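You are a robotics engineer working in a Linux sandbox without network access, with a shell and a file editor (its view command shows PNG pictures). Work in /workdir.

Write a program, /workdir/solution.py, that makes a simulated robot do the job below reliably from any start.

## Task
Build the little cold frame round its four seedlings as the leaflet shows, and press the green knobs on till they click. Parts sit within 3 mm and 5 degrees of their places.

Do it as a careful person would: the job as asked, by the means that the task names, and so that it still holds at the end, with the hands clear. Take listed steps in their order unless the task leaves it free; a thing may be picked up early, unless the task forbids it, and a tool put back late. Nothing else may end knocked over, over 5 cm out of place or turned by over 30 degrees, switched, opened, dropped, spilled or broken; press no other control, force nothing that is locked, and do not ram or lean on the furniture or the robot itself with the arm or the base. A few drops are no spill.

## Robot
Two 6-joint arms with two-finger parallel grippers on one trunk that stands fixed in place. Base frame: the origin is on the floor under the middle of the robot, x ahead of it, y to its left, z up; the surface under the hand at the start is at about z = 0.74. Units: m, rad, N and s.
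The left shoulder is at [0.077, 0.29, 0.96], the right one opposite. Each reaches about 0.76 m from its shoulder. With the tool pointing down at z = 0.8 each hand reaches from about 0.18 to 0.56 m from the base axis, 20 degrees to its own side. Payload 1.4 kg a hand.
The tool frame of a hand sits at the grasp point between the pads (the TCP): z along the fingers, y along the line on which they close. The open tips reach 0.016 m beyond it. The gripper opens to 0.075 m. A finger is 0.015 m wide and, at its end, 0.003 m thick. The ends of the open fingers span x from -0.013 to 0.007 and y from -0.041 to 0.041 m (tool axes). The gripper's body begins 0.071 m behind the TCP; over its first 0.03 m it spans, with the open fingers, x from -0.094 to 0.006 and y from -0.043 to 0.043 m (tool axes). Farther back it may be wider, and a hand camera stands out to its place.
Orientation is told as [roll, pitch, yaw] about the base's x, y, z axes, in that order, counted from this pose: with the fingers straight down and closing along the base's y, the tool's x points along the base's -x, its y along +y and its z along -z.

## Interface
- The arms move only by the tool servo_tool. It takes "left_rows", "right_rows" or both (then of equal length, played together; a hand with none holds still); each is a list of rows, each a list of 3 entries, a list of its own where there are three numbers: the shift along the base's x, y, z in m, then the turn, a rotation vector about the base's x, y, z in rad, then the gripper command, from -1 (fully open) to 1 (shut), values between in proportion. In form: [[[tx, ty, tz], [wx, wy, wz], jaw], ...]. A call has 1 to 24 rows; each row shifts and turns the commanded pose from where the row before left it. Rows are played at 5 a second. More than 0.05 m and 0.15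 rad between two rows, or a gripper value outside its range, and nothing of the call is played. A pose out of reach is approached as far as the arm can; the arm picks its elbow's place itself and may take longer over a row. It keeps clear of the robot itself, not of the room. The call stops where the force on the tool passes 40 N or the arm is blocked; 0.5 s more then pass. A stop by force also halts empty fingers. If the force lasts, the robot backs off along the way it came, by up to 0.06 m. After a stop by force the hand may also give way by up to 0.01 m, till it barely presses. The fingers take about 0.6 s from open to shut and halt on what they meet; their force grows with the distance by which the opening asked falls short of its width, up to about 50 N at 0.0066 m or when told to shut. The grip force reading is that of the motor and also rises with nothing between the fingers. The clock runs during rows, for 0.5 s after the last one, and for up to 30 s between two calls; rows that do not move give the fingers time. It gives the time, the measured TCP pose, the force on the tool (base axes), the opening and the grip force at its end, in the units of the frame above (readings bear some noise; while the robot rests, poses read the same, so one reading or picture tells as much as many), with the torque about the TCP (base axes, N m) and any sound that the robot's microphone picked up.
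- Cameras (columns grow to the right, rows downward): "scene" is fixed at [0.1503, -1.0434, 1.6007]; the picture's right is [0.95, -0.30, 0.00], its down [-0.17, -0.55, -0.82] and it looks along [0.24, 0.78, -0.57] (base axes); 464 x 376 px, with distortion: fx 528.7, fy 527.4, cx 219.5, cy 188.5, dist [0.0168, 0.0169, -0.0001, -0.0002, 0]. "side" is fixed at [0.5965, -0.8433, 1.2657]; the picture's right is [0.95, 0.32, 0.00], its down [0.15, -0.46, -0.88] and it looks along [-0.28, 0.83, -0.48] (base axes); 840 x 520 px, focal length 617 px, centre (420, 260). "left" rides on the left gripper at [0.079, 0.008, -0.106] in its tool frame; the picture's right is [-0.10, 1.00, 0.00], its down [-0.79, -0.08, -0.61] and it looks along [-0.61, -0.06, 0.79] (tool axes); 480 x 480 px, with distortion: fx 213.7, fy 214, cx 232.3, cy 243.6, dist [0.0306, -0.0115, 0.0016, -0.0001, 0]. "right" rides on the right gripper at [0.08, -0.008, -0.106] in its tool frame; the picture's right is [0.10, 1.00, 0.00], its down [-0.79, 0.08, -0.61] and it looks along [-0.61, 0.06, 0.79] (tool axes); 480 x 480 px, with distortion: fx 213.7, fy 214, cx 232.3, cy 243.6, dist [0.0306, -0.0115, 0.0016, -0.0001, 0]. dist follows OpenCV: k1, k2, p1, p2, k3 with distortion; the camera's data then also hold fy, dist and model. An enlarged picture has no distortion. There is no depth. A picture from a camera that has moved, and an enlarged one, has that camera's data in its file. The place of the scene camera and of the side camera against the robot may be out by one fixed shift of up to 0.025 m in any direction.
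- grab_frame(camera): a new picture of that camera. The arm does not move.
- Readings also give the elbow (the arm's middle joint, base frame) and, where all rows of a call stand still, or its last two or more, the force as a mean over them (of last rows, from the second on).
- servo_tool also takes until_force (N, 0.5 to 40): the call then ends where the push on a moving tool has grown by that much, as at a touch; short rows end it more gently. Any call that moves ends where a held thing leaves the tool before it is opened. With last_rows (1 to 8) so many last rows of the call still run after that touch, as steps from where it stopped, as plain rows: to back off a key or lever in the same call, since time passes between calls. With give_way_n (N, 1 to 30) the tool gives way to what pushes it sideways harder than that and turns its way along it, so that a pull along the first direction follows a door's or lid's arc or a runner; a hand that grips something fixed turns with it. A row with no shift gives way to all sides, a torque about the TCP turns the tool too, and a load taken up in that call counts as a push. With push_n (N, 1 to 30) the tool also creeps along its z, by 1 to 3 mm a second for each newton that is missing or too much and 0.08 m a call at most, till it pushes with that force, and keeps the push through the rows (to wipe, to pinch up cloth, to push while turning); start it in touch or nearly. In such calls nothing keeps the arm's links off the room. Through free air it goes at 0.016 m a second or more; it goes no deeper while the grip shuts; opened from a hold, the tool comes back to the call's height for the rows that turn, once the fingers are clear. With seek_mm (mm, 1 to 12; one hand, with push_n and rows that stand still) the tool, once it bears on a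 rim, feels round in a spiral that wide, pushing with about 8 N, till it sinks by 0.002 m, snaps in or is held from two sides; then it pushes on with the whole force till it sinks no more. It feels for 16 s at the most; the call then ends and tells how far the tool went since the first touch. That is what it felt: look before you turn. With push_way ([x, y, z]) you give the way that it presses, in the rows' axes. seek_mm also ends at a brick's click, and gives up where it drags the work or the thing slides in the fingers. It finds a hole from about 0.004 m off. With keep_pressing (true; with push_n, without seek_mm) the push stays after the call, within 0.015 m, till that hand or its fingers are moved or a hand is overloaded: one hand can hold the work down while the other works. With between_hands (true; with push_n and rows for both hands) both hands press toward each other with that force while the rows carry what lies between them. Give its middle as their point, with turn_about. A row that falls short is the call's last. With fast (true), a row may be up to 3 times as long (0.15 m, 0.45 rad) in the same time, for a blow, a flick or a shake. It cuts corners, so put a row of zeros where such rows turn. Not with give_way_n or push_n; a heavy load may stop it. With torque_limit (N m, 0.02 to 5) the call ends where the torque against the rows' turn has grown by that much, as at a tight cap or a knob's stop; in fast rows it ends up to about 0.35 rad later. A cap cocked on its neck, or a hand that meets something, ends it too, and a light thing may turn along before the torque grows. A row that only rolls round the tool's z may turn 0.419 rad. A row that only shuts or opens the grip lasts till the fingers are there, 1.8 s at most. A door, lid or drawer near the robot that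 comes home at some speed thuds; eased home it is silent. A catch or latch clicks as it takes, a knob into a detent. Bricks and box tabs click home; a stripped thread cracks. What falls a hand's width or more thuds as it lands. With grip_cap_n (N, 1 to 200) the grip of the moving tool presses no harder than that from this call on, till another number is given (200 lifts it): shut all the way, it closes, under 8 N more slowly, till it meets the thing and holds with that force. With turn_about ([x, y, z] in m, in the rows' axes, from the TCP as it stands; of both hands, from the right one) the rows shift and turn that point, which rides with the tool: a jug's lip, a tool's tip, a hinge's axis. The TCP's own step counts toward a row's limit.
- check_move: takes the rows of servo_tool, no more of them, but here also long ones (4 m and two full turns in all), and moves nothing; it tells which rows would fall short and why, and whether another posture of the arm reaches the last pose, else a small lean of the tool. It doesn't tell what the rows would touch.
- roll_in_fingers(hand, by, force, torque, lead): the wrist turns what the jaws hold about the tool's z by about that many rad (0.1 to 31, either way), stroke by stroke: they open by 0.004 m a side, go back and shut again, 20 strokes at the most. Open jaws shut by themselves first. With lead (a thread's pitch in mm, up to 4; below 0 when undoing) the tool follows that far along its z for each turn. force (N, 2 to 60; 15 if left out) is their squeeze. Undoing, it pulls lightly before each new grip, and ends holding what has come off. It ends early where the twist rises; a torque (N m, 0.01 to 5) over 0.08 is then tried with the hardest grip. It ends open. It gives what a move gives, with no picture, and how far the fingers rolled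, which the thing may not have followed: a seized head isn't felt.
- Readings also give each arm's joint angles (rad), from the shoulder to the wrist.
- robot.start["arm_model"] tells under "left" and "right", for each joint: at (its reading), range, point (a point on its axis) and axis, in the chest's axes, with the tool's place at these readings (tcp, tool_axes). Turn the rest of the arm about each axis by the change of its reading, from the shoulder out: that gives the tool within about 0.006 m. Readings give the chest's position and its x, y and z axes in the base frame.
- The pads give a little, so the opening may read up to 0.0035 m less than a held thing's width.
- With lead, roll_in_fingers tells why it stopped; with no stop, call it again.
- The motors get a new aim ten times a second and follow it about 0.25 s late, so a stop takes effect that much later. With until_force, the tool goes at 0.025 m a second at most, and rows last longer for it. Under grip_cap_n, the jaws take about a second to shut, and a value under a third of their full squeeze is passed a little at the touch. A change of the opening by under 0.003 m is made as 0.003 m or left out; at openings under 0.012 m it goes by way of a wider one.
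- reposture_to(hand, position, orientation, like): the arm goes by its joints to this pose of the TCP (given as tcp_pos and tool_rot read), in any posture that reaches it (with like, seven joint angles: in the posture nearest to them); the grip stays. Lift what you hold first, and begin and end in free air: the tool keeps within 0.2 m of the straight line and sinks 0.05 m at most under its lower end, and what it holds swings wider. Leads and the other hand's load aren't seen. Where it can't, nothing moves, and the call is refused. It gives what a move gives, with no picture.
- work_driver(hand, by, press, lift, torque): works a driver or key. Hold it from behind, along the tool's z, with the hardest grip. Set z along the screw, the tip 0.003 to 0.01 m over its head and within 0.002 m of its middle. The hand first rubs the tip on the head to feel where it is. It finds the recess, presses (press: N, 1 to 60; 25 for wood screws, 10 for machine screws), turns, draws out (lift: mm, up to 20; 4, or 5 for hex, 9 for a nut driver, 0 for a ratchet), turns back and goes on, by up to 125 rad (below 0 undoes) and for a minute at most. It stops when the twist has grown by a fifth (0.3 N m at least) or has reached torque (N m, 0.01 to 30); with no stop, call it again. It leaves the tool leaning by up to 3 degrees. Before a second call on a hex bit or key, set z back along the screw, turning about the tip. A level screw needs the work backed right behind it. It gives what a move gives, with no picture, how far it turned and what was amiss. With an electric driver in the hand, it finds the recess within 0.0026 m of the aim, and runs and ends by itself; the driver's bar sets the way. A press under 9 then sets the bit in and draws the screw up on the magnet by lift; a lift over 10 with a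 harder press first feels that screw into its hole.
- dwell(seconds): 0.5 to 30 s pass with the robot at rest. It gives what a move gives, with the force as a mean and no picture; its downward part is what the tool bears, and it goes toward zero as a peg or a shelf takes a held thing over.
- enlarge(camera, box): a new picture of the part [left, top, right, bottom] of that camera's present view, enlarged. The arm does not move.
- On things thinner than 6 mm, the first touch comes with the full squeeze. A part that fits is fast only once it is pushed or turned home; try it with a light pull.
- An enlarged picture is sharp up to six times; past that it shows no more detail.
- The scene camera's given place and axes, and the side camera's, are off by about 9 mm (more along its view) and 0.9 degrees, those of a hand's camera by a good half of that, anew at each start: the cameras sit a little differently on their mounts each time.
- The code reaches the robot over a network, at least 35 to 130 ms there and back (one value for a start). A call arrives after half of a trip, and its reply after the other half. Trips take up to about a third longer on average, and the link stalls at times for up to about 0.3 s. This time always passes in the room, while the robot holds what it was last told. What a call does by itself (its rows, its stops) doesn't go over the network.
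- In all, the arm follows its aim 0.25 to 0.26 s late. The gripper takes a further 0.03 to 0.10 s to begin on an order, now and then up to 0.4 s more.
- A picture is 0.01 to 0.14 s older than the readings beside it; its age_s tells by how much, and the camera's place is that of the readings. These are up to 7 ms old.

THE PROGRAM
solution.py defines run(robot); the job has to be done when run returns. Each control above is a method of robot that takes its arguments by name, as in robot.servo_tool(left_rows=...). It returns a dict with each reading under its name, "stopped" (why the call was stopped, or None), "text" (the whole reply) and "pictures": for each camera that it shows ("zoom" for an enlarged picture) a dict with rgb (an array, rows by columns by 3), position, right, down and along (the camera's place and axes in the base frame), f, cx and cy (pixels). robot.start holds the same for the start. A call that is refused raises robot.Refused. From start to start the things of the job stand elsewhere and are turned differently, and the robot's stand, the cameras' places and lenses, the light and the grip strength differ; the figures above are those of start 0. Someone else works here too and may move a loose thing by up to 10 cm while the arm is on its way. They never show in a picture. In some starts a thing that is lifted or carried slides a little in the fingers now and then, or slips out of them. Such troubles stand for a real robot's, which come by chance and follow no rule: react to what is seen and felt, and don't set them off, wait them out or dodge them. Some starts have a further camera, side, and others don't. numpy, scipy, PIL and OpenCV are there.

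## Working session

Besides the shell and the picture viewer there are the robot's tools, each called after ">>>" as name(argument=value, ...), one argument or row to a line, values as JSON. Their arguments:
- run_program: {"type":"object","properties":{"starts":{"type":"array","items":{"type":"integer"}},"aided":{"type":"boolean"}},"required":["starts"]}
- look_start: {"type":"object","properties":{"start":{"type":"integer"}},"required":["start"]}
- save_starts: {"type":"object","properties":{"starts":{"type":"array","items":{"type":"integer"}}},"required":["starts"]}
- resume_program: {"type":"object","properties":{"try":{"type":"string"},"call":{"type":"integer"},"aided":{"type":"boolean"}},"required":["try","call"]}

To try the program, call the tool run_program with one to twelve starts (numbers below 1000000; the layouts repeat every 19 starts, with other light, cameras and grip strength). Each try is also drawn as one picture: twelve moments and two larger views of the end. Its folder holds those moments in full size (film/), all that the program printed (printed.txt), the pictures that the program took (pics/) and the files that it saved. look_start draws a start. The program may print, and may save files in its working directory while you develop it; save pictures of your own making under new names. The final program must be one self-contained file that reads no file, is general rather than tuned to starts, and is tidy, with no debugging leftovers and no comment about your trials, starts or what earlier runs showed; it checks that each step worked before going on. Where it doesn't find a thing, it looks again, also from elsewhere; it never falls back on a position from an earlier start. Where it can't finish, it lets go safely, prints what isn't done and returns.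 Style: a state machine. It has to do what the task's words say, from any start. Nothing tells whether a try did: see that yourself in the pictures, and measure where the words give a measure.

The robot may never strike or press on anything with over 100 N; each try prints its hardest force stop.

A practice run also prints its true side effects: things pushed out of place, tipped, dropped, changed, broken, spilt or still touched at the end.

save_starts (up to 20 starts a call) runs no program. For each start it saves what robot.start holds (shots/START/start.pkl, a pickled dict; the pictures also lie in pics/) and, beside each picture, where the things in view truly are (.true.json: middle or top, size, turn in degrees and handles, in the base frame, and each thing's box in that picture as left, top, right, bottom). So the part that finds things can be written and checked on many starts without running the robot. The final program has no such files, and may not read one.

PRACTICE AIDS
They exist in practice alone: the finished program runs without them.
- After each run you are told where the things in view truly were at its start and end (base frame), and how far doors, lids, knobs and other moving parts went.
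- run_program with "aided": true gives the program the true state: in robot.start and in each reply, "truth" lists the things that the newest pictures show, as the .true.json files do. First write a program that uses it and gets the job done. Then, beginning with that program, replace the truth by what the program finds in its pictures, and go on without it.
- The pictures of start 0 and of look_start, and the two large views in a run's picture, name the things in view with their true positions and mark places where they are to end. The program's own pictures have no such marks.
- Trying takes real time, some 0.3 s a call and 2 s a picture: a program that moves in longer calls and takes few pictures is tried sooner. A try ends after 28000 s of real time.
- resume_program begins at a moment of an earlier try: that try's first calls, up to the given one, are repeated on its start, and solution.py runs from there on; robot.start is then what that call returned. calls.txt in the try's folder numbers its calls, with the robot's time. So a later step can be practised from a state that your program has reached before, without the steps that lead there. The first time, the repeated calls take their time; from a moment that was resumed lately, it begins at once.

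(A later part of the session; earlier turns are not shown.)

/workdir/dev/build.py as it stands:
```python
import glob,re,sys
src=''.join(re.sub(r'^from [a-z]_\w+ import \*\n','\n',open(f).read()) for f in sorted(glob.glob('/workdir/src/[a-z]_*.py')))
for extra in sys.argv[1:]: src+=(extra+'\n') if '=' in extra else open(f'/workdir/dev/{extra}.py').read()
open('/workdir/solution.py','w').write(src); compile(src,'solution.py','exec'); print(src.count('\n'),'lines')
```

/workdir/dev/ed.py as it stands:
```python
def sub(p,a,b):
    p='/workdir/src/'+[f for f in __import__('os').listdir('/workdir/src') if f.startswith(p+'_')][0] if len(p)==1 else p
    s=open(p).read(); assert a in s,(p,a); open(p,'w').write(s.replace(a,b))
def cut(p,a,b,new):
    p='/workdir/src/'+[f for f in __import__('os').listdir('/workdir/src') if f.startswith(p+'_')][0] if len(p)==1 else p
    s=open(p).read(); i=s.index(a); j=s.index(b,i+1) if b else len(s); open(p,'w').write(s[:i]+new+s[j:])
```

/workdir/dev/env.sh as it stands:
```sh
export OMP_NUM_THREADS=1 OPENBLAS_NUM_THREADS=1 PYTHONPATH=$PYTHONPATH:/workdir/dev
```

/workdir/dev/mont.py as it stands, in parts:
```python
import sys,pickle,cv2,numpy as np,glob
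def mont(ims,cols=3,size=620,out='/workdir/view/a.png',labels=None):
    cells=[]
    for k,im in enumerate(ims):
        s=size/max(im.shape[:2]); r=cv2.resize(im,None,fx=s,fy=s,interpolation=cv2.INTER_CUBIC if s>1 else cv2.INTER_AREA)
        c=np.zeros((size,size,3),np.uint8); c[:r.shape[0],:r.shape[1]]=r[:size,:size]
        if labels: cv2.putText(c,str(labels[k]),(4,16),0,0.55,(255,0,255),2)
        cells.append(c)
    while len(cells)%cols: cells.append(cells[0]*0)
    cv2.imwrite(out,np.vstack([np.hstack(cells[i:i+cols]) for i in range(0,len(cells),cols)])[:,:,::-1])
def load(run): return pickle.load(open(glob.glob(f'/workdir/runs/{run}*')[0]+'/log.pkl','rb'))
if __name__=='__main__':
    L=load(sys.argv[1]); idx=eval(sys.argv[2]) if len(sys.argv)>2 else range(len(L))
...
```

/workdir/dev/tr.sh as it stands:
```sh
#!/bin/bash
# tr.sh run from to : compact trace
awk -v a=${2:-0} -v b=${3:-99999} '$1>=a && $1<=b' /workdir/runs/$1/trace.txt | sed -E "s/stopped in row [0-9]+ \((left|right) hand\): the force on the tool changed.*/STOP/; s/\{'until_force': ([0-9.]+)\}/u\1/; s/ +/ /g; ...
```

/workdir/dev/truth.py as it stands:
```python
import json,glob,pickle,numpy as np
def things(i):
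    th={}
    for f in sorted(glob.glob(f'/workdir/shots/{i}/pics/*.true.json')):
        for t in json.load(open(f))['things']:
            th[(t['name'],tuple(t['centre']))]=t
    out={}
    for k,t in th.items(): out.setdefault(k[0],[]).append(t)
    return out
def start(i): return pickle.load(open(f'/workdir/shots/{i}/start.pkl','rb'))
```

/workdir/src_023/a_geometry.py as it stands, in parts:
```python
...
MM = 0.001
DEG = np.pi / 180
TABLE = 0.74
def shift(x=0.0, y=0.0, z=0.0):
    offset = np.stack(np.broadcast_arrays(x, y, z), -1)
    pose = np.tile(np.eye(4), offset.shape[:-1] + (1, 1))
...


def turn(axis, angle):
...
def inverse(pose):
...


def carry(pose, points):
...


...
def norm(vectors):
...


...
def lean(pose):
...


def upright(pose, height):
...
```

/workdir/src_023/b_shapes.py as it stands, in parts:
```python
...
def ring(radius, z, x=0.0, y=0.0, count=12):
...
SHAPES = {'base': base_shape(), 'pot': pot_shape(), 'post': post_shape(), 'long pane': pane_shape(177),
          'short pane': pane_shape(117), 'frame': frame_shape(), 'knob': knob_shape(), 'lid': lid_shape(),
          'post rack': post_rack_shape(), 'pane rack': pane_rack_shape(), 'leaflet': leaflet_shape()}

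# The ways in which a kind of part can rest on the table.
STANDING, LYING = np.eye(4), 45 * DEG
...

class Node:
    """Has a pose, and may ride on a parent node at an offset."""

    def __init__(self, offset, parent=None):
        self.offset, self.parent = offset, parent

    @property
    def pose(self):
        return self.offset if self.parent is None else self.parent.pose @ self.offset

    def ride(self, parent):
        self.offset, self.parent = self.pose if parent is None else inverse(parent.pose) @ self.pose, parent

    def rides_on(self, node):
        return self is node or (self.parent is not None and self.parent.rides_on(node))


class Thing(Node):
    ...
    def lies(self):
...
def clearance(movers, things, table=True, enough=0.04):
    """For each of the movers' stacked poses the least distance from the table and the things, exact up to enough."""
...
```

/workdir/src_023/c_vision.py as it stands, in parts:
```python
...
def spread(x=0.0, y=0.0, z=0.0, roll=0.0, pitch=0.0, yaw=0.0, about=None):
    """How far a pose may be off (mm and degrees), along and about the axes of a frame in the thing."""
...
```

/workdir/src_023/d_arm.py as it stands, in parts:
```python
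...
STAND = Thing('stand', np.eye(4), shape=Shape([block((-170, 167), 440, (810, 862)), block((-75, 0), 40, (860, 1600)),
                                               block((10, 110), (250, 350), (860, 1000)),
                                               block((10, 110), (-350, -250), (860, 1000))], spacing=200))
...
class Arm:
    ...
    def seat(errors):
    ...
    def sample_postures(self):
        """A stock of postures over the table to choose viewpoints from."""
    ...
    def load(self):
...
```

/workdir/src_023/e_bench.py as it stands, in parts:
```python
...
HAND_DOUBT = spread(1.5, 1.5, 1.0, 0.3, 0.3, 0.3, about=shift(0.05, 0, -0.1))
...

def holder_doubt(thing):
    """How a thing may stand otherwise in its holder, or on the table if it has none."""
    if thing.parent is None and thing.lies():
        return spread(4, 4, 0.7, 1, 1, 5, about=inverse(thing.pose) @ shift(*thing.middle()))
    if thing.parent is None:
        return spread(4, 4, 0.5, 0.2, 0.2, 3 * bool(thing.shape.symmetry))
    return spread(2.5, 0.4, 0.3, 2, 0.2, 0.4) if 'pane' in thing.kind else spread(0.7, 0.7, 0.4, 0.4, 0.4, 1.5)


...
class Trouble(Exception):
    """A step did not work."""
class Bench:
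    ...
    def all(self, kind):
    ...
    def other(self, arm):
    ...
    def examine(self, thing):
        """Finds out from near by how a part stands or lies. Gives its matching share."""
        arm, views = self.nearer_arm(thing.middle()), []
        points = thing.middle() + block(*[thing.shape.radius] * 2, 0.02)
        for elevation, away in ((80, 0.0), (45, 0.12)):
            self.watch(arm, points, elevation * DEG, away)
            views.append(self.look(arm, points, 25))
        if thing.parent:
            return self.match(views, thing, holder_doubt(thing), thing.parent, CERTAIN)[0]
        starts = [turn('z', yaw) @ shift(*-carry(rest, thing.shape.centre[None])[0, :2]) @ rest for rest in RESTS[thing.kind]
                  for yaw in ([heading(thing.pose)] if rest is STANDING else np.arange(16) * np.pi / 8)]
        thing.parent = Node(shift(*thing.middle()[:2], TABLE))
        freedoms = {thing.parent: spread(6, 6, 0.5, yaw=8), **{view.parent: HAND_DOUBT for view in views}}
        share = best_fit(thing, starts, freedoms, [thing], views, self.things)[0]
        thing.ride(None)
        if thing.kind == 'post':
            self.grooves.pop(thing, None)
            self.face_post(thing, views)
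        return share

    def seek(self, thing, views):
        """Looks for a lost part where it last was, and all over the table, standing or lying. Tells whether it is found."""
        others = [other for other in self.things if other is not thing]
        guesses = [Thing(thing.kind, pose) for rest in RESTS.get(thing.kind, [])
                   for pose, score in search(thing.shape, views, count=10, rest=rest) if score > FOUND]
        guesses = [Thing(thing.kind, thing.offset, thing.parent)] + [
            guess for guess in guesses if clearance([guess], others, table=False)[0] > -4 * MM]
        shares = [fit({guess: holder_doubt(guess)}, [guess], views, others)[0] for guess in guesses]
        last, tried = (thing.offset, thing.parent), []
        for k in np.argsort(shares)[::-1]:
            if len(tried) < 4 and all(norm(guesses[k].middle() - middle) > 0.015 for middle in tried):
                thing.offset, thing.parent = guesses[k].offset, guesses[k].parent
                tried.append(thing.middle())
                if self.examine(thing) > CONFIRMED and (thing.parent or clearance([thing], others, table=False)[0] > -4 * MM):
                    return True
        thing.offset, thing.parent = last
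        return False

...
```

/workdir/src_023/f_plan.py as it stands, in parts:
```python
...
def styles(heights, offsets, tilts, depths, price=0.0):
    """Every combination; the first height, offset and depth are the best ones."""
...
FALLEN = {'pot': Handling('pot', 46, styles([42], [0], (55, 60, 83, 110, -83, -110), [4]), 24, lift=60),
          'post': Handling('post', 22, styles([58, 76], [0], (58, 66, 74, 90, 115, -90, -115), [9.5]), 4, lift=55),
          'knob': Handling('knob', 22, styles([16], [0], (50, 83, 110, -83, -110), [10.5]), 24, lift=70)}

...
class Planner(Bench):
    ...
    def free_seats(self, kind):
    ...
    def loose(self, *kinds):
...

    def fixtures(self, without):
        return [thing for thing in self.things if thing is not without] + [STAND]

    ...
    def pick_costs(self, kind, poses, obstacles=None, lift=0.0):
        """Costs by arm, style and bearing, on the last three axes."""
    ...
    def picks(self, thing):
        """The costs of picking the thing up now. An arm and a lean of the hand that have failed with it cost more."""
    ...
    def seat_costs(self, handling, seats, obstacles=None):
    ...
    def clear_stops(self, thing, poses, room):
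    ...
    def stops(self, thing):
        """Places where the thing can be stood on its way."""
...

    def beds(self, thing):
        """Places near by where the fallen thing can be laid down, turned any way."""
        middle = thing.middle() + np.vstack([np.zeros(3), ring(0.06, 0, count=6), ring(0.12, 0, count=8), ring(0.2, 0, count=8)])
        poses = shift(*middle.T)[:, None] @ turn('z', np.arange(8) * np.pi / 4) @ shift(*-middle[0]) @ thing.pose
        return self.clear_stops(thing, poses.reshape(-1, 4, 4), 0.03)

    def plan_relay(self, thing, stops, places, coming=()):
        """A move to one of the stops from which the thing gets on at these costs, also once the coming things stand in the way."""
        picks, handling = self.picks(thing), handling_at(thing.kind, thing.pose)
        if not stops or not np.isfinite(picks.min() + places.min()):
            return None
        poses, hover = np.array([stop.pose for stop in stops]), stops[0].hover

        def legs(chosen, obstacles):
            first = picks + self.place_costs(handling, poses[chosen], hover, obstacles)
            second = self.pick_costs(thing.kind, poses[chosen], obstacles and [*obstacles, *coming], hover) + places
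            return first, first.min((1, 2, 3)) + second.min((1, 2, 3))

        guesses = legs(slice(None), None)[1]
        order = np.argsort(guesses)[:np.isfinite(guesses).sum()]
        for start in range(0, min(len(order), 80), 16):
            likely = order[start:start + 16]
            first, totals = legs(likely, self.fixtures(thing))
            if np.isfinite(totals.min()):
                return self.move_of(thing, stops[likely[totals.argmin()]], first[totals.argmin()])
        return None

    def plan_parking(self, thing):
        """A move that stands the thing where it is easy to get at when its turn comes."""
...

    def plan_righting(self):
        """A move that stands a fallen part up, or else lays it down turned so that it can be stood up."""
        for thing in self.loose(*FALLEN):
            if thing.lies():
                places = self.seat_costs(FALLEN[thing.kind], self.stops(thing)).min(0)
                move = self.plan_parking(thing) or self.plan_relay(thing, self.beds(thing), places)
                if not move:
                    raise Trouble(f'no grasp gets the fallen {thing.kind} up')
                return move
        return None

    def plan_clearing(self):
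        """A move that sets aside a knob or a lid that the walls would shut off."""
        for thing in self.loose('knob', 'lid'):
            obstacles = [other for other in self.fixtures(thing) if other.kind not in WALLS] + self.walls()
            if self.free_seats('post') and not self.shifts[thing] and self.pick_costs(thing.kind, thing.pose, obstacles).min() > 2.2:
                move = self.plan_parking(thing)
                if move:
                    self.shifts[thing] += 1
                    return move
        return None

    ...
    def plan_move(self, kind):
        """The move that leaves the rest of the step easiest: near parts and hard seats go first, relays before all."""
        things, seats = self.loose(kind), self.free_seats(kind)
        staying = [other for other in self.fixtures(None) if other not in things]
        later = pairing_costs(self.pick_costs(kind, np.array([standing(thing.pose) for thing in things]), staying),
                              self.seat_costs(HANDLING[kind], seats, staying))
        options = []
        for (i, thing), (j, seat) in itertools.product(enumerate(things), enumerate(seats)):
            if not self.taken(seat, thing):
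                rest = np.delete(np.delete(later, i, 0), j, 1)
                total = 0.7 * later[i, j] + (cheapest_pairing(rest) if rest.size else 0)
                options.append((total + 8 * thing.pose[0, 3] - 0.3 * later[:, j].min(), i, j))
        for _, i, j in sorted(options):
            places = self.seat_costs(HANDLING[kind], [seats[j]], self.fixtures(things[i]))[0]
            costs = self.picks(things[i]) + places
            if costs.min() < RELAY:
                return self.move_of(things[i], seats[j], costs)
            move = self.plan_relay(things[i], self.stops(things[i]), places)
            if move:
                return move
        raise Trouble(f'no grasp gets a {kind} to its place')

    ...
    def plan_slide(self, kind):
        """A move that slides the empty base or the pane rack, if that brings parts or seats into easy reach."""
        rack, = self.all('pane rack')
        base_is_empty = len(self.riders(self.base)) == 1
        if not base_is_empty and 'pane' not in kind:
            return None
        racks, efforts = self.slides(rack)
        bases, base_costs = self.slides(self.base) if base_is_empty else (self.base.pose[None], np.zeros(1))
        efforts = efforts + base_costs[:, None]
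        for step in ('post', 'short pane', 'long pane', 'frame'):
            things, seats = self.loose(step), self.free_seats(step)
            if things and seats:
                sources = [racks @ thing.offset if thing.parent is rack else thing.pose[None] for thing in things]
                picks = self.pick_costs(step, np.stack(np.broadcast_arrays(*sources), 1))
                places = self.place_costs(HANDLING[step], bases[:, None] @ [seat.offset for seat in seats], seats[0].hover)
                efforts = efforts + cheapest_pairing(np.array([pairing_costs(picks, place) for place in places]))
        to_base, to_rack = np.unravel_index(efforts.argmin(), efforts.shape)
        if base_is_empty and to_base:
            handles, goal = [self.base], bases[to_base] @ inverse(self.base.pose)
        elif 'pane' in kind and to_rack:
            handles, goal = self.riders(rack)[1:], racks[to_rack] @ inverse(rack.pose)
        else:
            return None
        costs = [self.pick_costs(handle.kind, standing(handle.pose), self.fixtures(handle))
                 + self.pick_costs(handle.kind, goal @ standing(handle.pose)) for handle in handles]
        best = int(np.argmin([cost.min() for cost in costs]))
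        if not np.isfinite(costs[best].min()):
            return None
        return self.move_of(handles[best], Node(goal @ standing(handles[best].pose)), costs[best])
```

```bash
cd /workdir/dev; . ./env.sh; cat > e1.py <<'E'
from ed import *
cut('b','# The ways in which a kind of part can rest','class Node:','''def resting(kind, tilt):
    """The part leaning by so many degrees, with its middle over the origin and its lowest point at height 0."""
    pose, shape = turn('y', tilt * DEG), SHAPES[kind]
    return shift(*-carry(pose, shape.centre[None])[0, :2], -carry(pose, shape.skin)[:, 2].min()) @ pose


# The ways in which a kind of part can rest on the table. A knob stays on any side of its round head.
STANDING, LYING = np.eye(4), 45 * DEG
RESTS = {'pot': [STANDING, resting('pot', 82.6)], 'post': [resting('post', 90)], 'frame': [STANDING], 'lid': [STANDING],
         'knob': [STANDING] + [resting('knob', tilt) for tilt in (83, 110, 140, 170)]}


''')
sub('e',"""def holder_doubt(thing):
""","""def roll_doubt(thing):
    \"\"\"How a fallen thing may lean otherwise.\"\"\"
    sway = 7 if thing.kind == 'knob' else 0.7
    return spread(roll=sway, pitch=sway, about=shift(*thing.shape.centre))


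def holder_doubt(thing):
""")
sub('e',"""        return spread(4, 4, 0.7, 1, 1, 5, about=inverse(thing.pose) @ shift(*thing.middle()))
""","""        return np.hstack([spread(4, 4, 0.7, yaw=5, about=inverse(thing.pose) @ shift(*thing.middle())), roll_doubt(thing)])
""")
sub('e',"""        starts = [turn('z', yaw) @ shift(*-carry(rest, thing.shape.centre[None])[0, :2]) @ rest for rest in RESTS[thing.kind]
""","""        starts = [turn('z', yaw) @ rest for rest in RESTS[thing.kind]
""")
sub('e',"""        freedoms = {thing.parent: spread(6, 6, 0.5, yaw=8), **{view.parent: HAND_DOUBT for view in views}}
""","""        freedoms = {thing.parent: spread(6, 6, 0.7, yaw=8), thing: roll_doubt(thing), **{view.parent: HAND_DOUBT for view in views}}
""")
sub('e',"""        thing.ride(None)
        if thing.kind == 'post':
""","""        thing.ride(None)
        if not thing.lies():
            thing.offset = upright(thing.pose, TABLE)
        if thing.kind == 'post':
""")
sub('e',"""        others = [other for other in self.things if other is not thing]
        guesses = [Thing""","""        others = [other for other in self.things if other is not thing]

        def has_room(guess):
            apart = [norm(guess.middle() - other.middle()) for other in others if other.kind == thing.kind]
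            return min(apart, default=1) > 0.015 and clearance([guess], others, table=False)[0] > -4 * MM

        guesses = [Thing""")
sub('e',"""        guesses = [Thing(thing.kind, thing.offset, thing.parent)] + [
            guess for guess in guesses if clearance([guess], others, table=False)[0] > -4 * MM]
""","""        guesses = [Thing(thing.kind, thing.offset, thing.parent), *filter(has_room, guesses)]
""")
sub('e',"""(thing.parent or clearance([thing], others, table=False)[0] > -4 * MM)""","""(thing.parent or has_room(thing))""")
sub('f',"""styles([16], [0], (50, 83, 110, -83, -110), [10.5])""","""styles([16], [0], (50, 83, 110, 130, 148, -83, -110), [10.5])""")
cut('f','    def beds(self, thing):','    def plan_relay','''    def beds(self, thing, rest):
        """Places near by where the fallen thing can be laid down in this way of resting."""
        middle = thing.middle() + np.vstack([np.zeros(3), ring(0.06, 0, count=6), ring(0.12, 0, count=8), ring(0.2, 0, count=8)])
        poses = shift(*middle.T[:2], TABLE)[:, None] @ turn('z', np.arange(8) * np.pi / 4) @ rest
        return self.clear_stops(thing, poses.reshape(-1, 4, 4), 0.03)

''')
cut('f','    def plan_righting(self):','    def plan_clearing','''    def plan_righting(self):
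        """A move that stands a fallen part up, or else lays it down so that it is nearer to being stood up."""
        for thing in self.loose(*FALLEN):
            if thing.lies():
                move = self.plan_parking(thing)
                places = self.seat_costs(FALLEN[thing.kind], self.stops(thing)).min(0)
                for rest in RESTS[thing.kind]:
                    if not move and LYING < lean(rest) < lean(thing.pose) + 10 * DEG:
                        move, places = self.plan_relay(thing, self.beds(thing, rest), places), np.zeros_like(places)
                if not move:
                    raise Trouble(f'no grasp gets the fallen {thing.kind} up')
                return move
        return None

''')
E
python e1.py; grep -n "^def upright" -A6 ../src/a_geometry.py; cat > k2.py <<'E'
from util import *
name,n,job=load('/workdir/runs/024_start24/snaps/109.pkl')
for a in job.arms:
    e,a.errors=a.errors,0*a.errors; a.postures=a.sample_postures(); a.errors=e
ks=job.all('knob'); 
for k in ks: print(k.pose[:3,3]*1000)
k=[k for k in ks if abs(k.pose[0,3]-.246)<.003 and abs(k.pose[1,3]+.016)<.002][0]
for pos in ((.286,-.086),(.42,-.38),(.55,.05)):
 for L in (83,110,142,165,179):
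  out=[]
  for yaw in range(0,360,60):
    k.offset=shift(*pos,TABLE)@turn('z',yaw*DEG)@resting('knob',L)
    try:
        m=job.plan_righting(); out.append('%s g%.0f->L%.0f'%(m.arm.name[0],180-lean(m.grasp)/DEG,lean(m.seat.pose)/DEG))
    except Trouble as t: out.append('--')
  print(pos,L,out,flush=True)
E
time python k2.py
```

```text
86:def upright(pose, height):
87-    return shift(pose[0, 3], pose[1, 3], height) @ turn('z', heading(pose))
88-
89-
90-def grid(*axes):
91-    return np.array(list(itertools.product(*axes)), float)
[247.2  -18.69 740.  ]
[246.02 -16.21 739.4 ]
[445.37 116.32 740.  ]
[594.5  -19.63 740.  ]
(0.286, -0.086) 83 ['--', '--', '--', '--', '--', '--']
(0.286, -0.086) 110 ['--', 'r g110->L110', '--', '--', 'l g130->L110', '--']
(0.286, -0.086) 142 ['--', 'r g130->L110', '--', '--', '--', '--']
(0.286, -0.086) 165 ['--', 'r g148->L140', '--', '--', '--', '--']
(0.286, -0.086) 179 ['--', '--', '--', '--', '--', '--']
(0.42, -0.38) 83 ['r g83->L83', 'r g83->L83', 'r g50->L0', 'r g83->L83', 'r g83->L83', 'r g83->L83']
(0.42, -0.38) 110 ['r g110->L83', 'r g110->L83', 'r g83->L83', 'r g83->L83', 'r g110->L83', 'r g83->L83']
(0.42, -0.38) 142 ['r g148->L140', 'r g148->L140', 'r g110->L83', '--', 'r g130->L110', 'r g130->L110']
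(0.42, -0.38) 165 ['--', '--', '--', '--', '--', 'r g148->L140']
(0.42, -0.38) 179 ['--', 'r g148->L140', 'r g148->L140', '--', 'r g148->L140', 'r g148->L140']
(0.55, 0.05) 83 ['--', '--', '--', '--', '--', '--']
(0.55, 0.05) 110 ['l g130->L110', '--', '--', 'l g83->L110', '--', '--']
(0.55, 0.05) 142 ['--', '--', '--', '--', '--', '--']
(0.55, 0.05) 165 ['--', '--', '--', '--', '--', '--']
(0.55, 0.05) 179 ['--', '--', '--', '--', '--', '--']
real	0m24.313s
user	0m23.285s
sys	0m0.972s
```

```bash
cd /workdir/dev; . ./env.sh; cat > k3.py <<'E'
from util import *
name,n,job=load('/workdir/runs/024_start24/snaps/109.pkl')
ks=job.all('knob'); k=ks[1]
H=FALLEN['knob']; print(180-lean(H.grasps[:,0])/DEG)
for pos in ((.286,-.086),(.42,-.38),(.55,.05)):
 for L in (83,142,170):
  print(pos,L)
  for yaw in range(0,360,120):
    k.offset=shift(*pos,TABLE)@turn('z',yaw*DEG)@resting('knob',L)
    a=job.pick_costs('knob',k.pose); b=job.pick_costs('knob',k.pose,[STAND]); c=job.picks(k)
    print('  ',yaw,a.min((0,2)).round(0),b.min((0,2)).round(0),c.min((0,2)).round(0))
E
time python k3.py
```

```text
[ 50.  83. 110. 130. 148.  83. 110.]
(0.286, -0.086) 83
   0 [ 1.  4.  7. 11. inf  9. 13.] [ 3.  4. inf inf inf inf inf] [inf inf inf inf inf inf inf]
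   120 [ 1.  4.  7. 11. inf  8. 13.] [inf  4.  8. inf inf  8. 13.] [inf inf inf inf inf inf inf]
   240 [inf  4.  7. 11. inf  8. 13.] [inf  4.  8. inf inf  8. 14.] [inf inf  8. inf inf  9. inf]
(0.286, -0.086) 142
   0 [inf inf  8. 11. 15. inf 13.] [inf inf  9. 11. 16. inf inf] [inf inf inf inf inf inf inf]
   120 [inf inf  7. 11. 15. inf 13.] [inf inf inf 12. 15. inf inf] [inf inf inf inf inf inf inf]
   240 [inf inf  8. 11. 15. inf 13.] [inf inf inf 12. 15. inf inf] [inf inf inf inf inf inf inf]
(0.286, -0.086) 170
   0 [inf inf inf inf 15. inf inf] [inf inf inf inf 15. inf inf] [inf inf inf inf inf inf inf]
   120 [inf inf inf inf 15. inf inf] [inf inf inf inf 16. inf inf] [inf inf inf inf inf inf inf]
   240 [inf inf inf inf 15. inf inf] [inf inf inf inf inf inf inf] [inf inf inf inf inf inf inf]
(0.42, -0.38) 83
   0 [inf  4.  7. 11. inf inf inf] [inf  4.  8. inf inf inf inf] [inf  6.  8. inf inf inf inf]
   120 [ 2. inf inf inf inf  8. 13.] [ 4. inf inf inf inf  8. 14.] [ 4. inf inf inf inf  8. 15.]
   240 [ 1.  4. 10. inf inf  8. 13.] [ 3.  4. inf inf inf  8. 14.] [inf  5. inf inf inf  9. inf]
(0.42, -0.38) 142
   0 [inf inf inf 11. 15. inf inf] [inf inf inf 12. 15. inf inf] [inf inf inf inf 16. inf inf]
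   120 [inf inf  8. 11. 15. inf 13.] [inf inf 10. inf inf inf inf] [inf inf 10. inf inf inf inf]
   240 [inf inf  8. 11. 15. inf 13.] [inf inf  9. 12. 15. inf inf] [inf inf inf 13. 15. inf inf]
(0.42, -0.38) 170
   0 [inf inf inf inf 15. inf inf] [inf inf inf inf 17. inf inf] [inf inf inf inf inf inf inf]
   120 [inf inf inf inf 15. inf inf] [inf inf inf inf inf inf inf] [inf inf inf inf inf inf inf]
   240 [inf inf inf inf 15. inf inf] [inf inf inf inf 15. inf inf] [inf inf inf inf inf inf inf]
(0.55, 0.05) 83
   0 [inf inf  7. 11. inf inf inf] [inf inf  8. inf inf inf inf] [inf inf  8. inf inf inf inf]
   120 [inf  4.  7. 11. inf  8. inf] [inf inf inf inf inf inf inf] [inf inf inf inf inf inf inf]
   240 [ 2.  4.  8. 11. inf  8. 13.] [inf inf inf inf inf inf inf] [inf inf inf inf inf inf inf]
(0.55, 0.05) 142
   0 [inf inf inf inf 15. inf inf] [inf inf inf inf inf inf inf] [inf inf inf inf inf inf inf]
   120 [inf inf inf 11. 15. inf 13.] [inf inf inf inf inf inf inf] [inf inf inf inf inf inf inf]
   240 [inf inf  8. 11. 15. inf 13.] [inf inf inf inf inf inf inf] [inf inf inf inf inf inf inf]
(0.55, 0.05) 170
   0 [inf inf inf inf 15. inf inf] [inf inf inf inf inf inf inf] [inf inf inf inf inf inf inf]
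   120 [inf inf inf inf 15. inf inf] [inf inf inf inf inf inf inf] [inf inf inf inf inf inf inf]
   240 [inf inf inf inf 15. inf inf] [inf inf inf inf inf inf inf] [inf inf inf inf inf inf inf]
real	0m0.957s
user	0m0.905s
sys	0m0.052s
```

```bash
cd /workdir/dev; . ./env.sh; cat > e1.py <<'E'
from ed import *
sub('f',"""(50, 83, 110, 130, 148, -83, -110), [10.5])""","""(50, 83, 110, 130, 148, -83, -110), [10.5, 12.5])""")
cut('f','    def plan_righting(self):','    def plan_clearing','''    def plan_righting(self):
        """A move that stands a fallen part up, or else lays it down so that it is nearer to being stood up."""
        for thing in self.loose(*FALLEN):
            if thing.lies() and np.isfinite(self.picks(thing).min()):
                move = self.plan_parking(thing)
                places = self.seat_costs(FALLEN[thing.kind], self.stops(thing)).min(0)
                for rest in RESTS[thing.kind]:
                    if not move and LYING < lean(rest) < lean(thing.pose) + 10 * DEG:
                        move, places = self.plan_relay(thing, self.beds(thing, rest), places), np.zeros_like(places)
                if move and self.shifts[thing] < 6:
                    self.shifts[thing] += 1
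                    return move
        return None

''')
sub('f',"""        for thing in self.loose('knob', 'lid'):
            obstacles""","""        for thing in self.ready('knob', 'lid'):
            obstacles""")
sub('f',"""    def fixtures(self, without):""","""    def ready(self, *kinds):
        return [thing for thing in self.loose(*kinds) if not thing.lies()]

    def fixtures(self, without):""")
sub('f',"""        things, seats = self.loose(kind), self.free_seats(kind)
        staying""","""        things, seats = self.ready(kind), self.free_seats(kind)
        if not things:
            raise Trouble(f'no grasp gets the fallen {kind} up')
        staying""")
sub('f',"""            things, seats = self.loose(step), self.free_seats(step)""","""            things, seats = self.ready(step), self.free_seats(step)""")
E
python e1.py;  python build.py suffix "STOP_AFTER=['post']" "RESUME='/workdir/runs/021_start24/snaps/69.pkl'"
```

```text
2230 lines
```

>>> resume_program(
  try="021_start24",
  call=69,
)

```text
start 24: the program ran to its end; ended at 478 s after 364 calls; force stops 0; side effects: none; picture: runs/025_start24/film.png
truly, at the start (base frame, m): frame base middle [0.44, -0.03, 0.751], turned -90.0 degrees; potted seedling middle [0.284, -0.124, 0.776], turned -68.0 degrees; potted seedling middle [0.322, -0.463, 0.776], turned 125.0 degrees; potted seedling middle [0.575, -0.082, 0.776], turned -176.0 degrees; potted seedling middle [0.563, -0.484, 0.776], turned 11.0 degrees; corner post middle [0.549, -0.187, 0.814], turned 177.0 degrees; corner post middle [0.546, -0.243, 0.814], turned 87.0 degrees; corner post middle [0.543, -0.299, 0.814], turned 177.0 degrees; corner post middle [0.54, -0.355, 0.814], turned 87.0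 degrees; short pane middle [0.491, 0.2, 0.791], turned -54.0 degrees; short pane middle [0.523, 0.223, 0.791], turned -54.0 degrees; long pane middle [0.555, 0.247, 0.791], turned -54.0 degrees; long pane middle [0.588, 0.27, 0.791], turned -54.0 degrees; top frame middle [0.325, 0.225, 0.748], turned -90.0 degrees; frame lid middle [0.314, -0.225, 0.755], turned -119.0 degrees; frame lid middle [0.441, -0.247, 0.755], turned 173.0 degrees
truly, at the end (base frame, m): frame base middle [0.44, -0.03, 0.751], turned -90.0 degrees; potted seedling middle [0.471, 0.011, 0.788], turned -22.0 degrees; potted seedling middle [0.411, 0.013, 0.788], turned 126.0 degrees; potted seedling middle [0.41, -0.071, 0.788], turned -176.0 degrees; potted seedling middle [0.471, -0.071, 0.788], turned 57.0 degrees; corner post middle [0.375, 0.065, 0.814], turned -90.0 degrees; corner post middle [0.375, -0.125, 0.814], turned 0.0 degrees; corner post middle [0.505, 0.065, 0.814], turned 180.0 degrees; corner post middle [0.505, -0.125, 0.814], turned 90.0 degrees; short pane middle [0.491, 0.2, 0.791], turned -54.0 degrees; short pane middle [0.523, 0.223, 0.791], turned -54.0 degrees; long pane middle [0.555, 0.247, 0.791], turned -54.0 degrees; long pane middle [0.588, 0.27, 0.791], turned -54.0 degrees; top frame middle [0.325, 0.225, 0.748], turned -90.0 degrees; frame lid middle [0.314, -0.225, 0.755], turned -119.0 degrees; frame lid middle [0.441, -0.247, 0.755], turned 173.0 degrees
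done {'pot': 4, 'post': 4, 'short pane': 0, 'long pane': 0, 'frame': 0, 'knob': 0, 'lid': 0} real 421 cpu 32
```

```bash
cd /workdir; W=170 bash dev/tr.sh 025_start24 | grep -E 'STATE (grasp|recover)|TROUBLE|examine|left the' | cut -c1-190
```

```text
69 STATE recover
101 JUMP 16 examine knob [0.74] 819.1/175.0 [293.08 -50.75 739.64] [0.01 0.03 1. ]
101 STATE grasp left knob [445.37 116.32 740. ] to [270. 60. 740.] tilt 20
129 STATE grasp right knob [594.5 -19.63 740. ] to [ 420. -360. 740.] tilt 40
161 STATE grasp left pot [ 265.35 -122.32 740. ] to [452. 15. 752.] tilt 20
189 STATE grasp right pot [ 306.39 -464.54 740. ] to [389. 14. 752.] tilt 20
224 STATE grasp right pot [ 549.2 -484.16 740. ] to [450. -69. 752.] tilt 20
257 STATE grasp right pot [556.56 -79.98 740. ] to [391. -70. 752.] tilt 20
291 STATE grasp right post [ 536.6 -297.65 764.48] to [485. 67. 762.] tilt 40
323 STATE grasp right post [ 531.25 -241.43 764.6 ] to [ 356. -123. 762.] tilt 10
361 STATE grasp right post [ 527.9 -352.78 764.35] to [ 487. -123. 762.] tilt 20
396 STATE grasp right post [ 532.45 -186.44 764.76] to [355. 67. 762.] tilt 10
```

```bash
cd /workdir/dev; . ./env.sh; python build.py suffix
```

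```text
2228 lines
```

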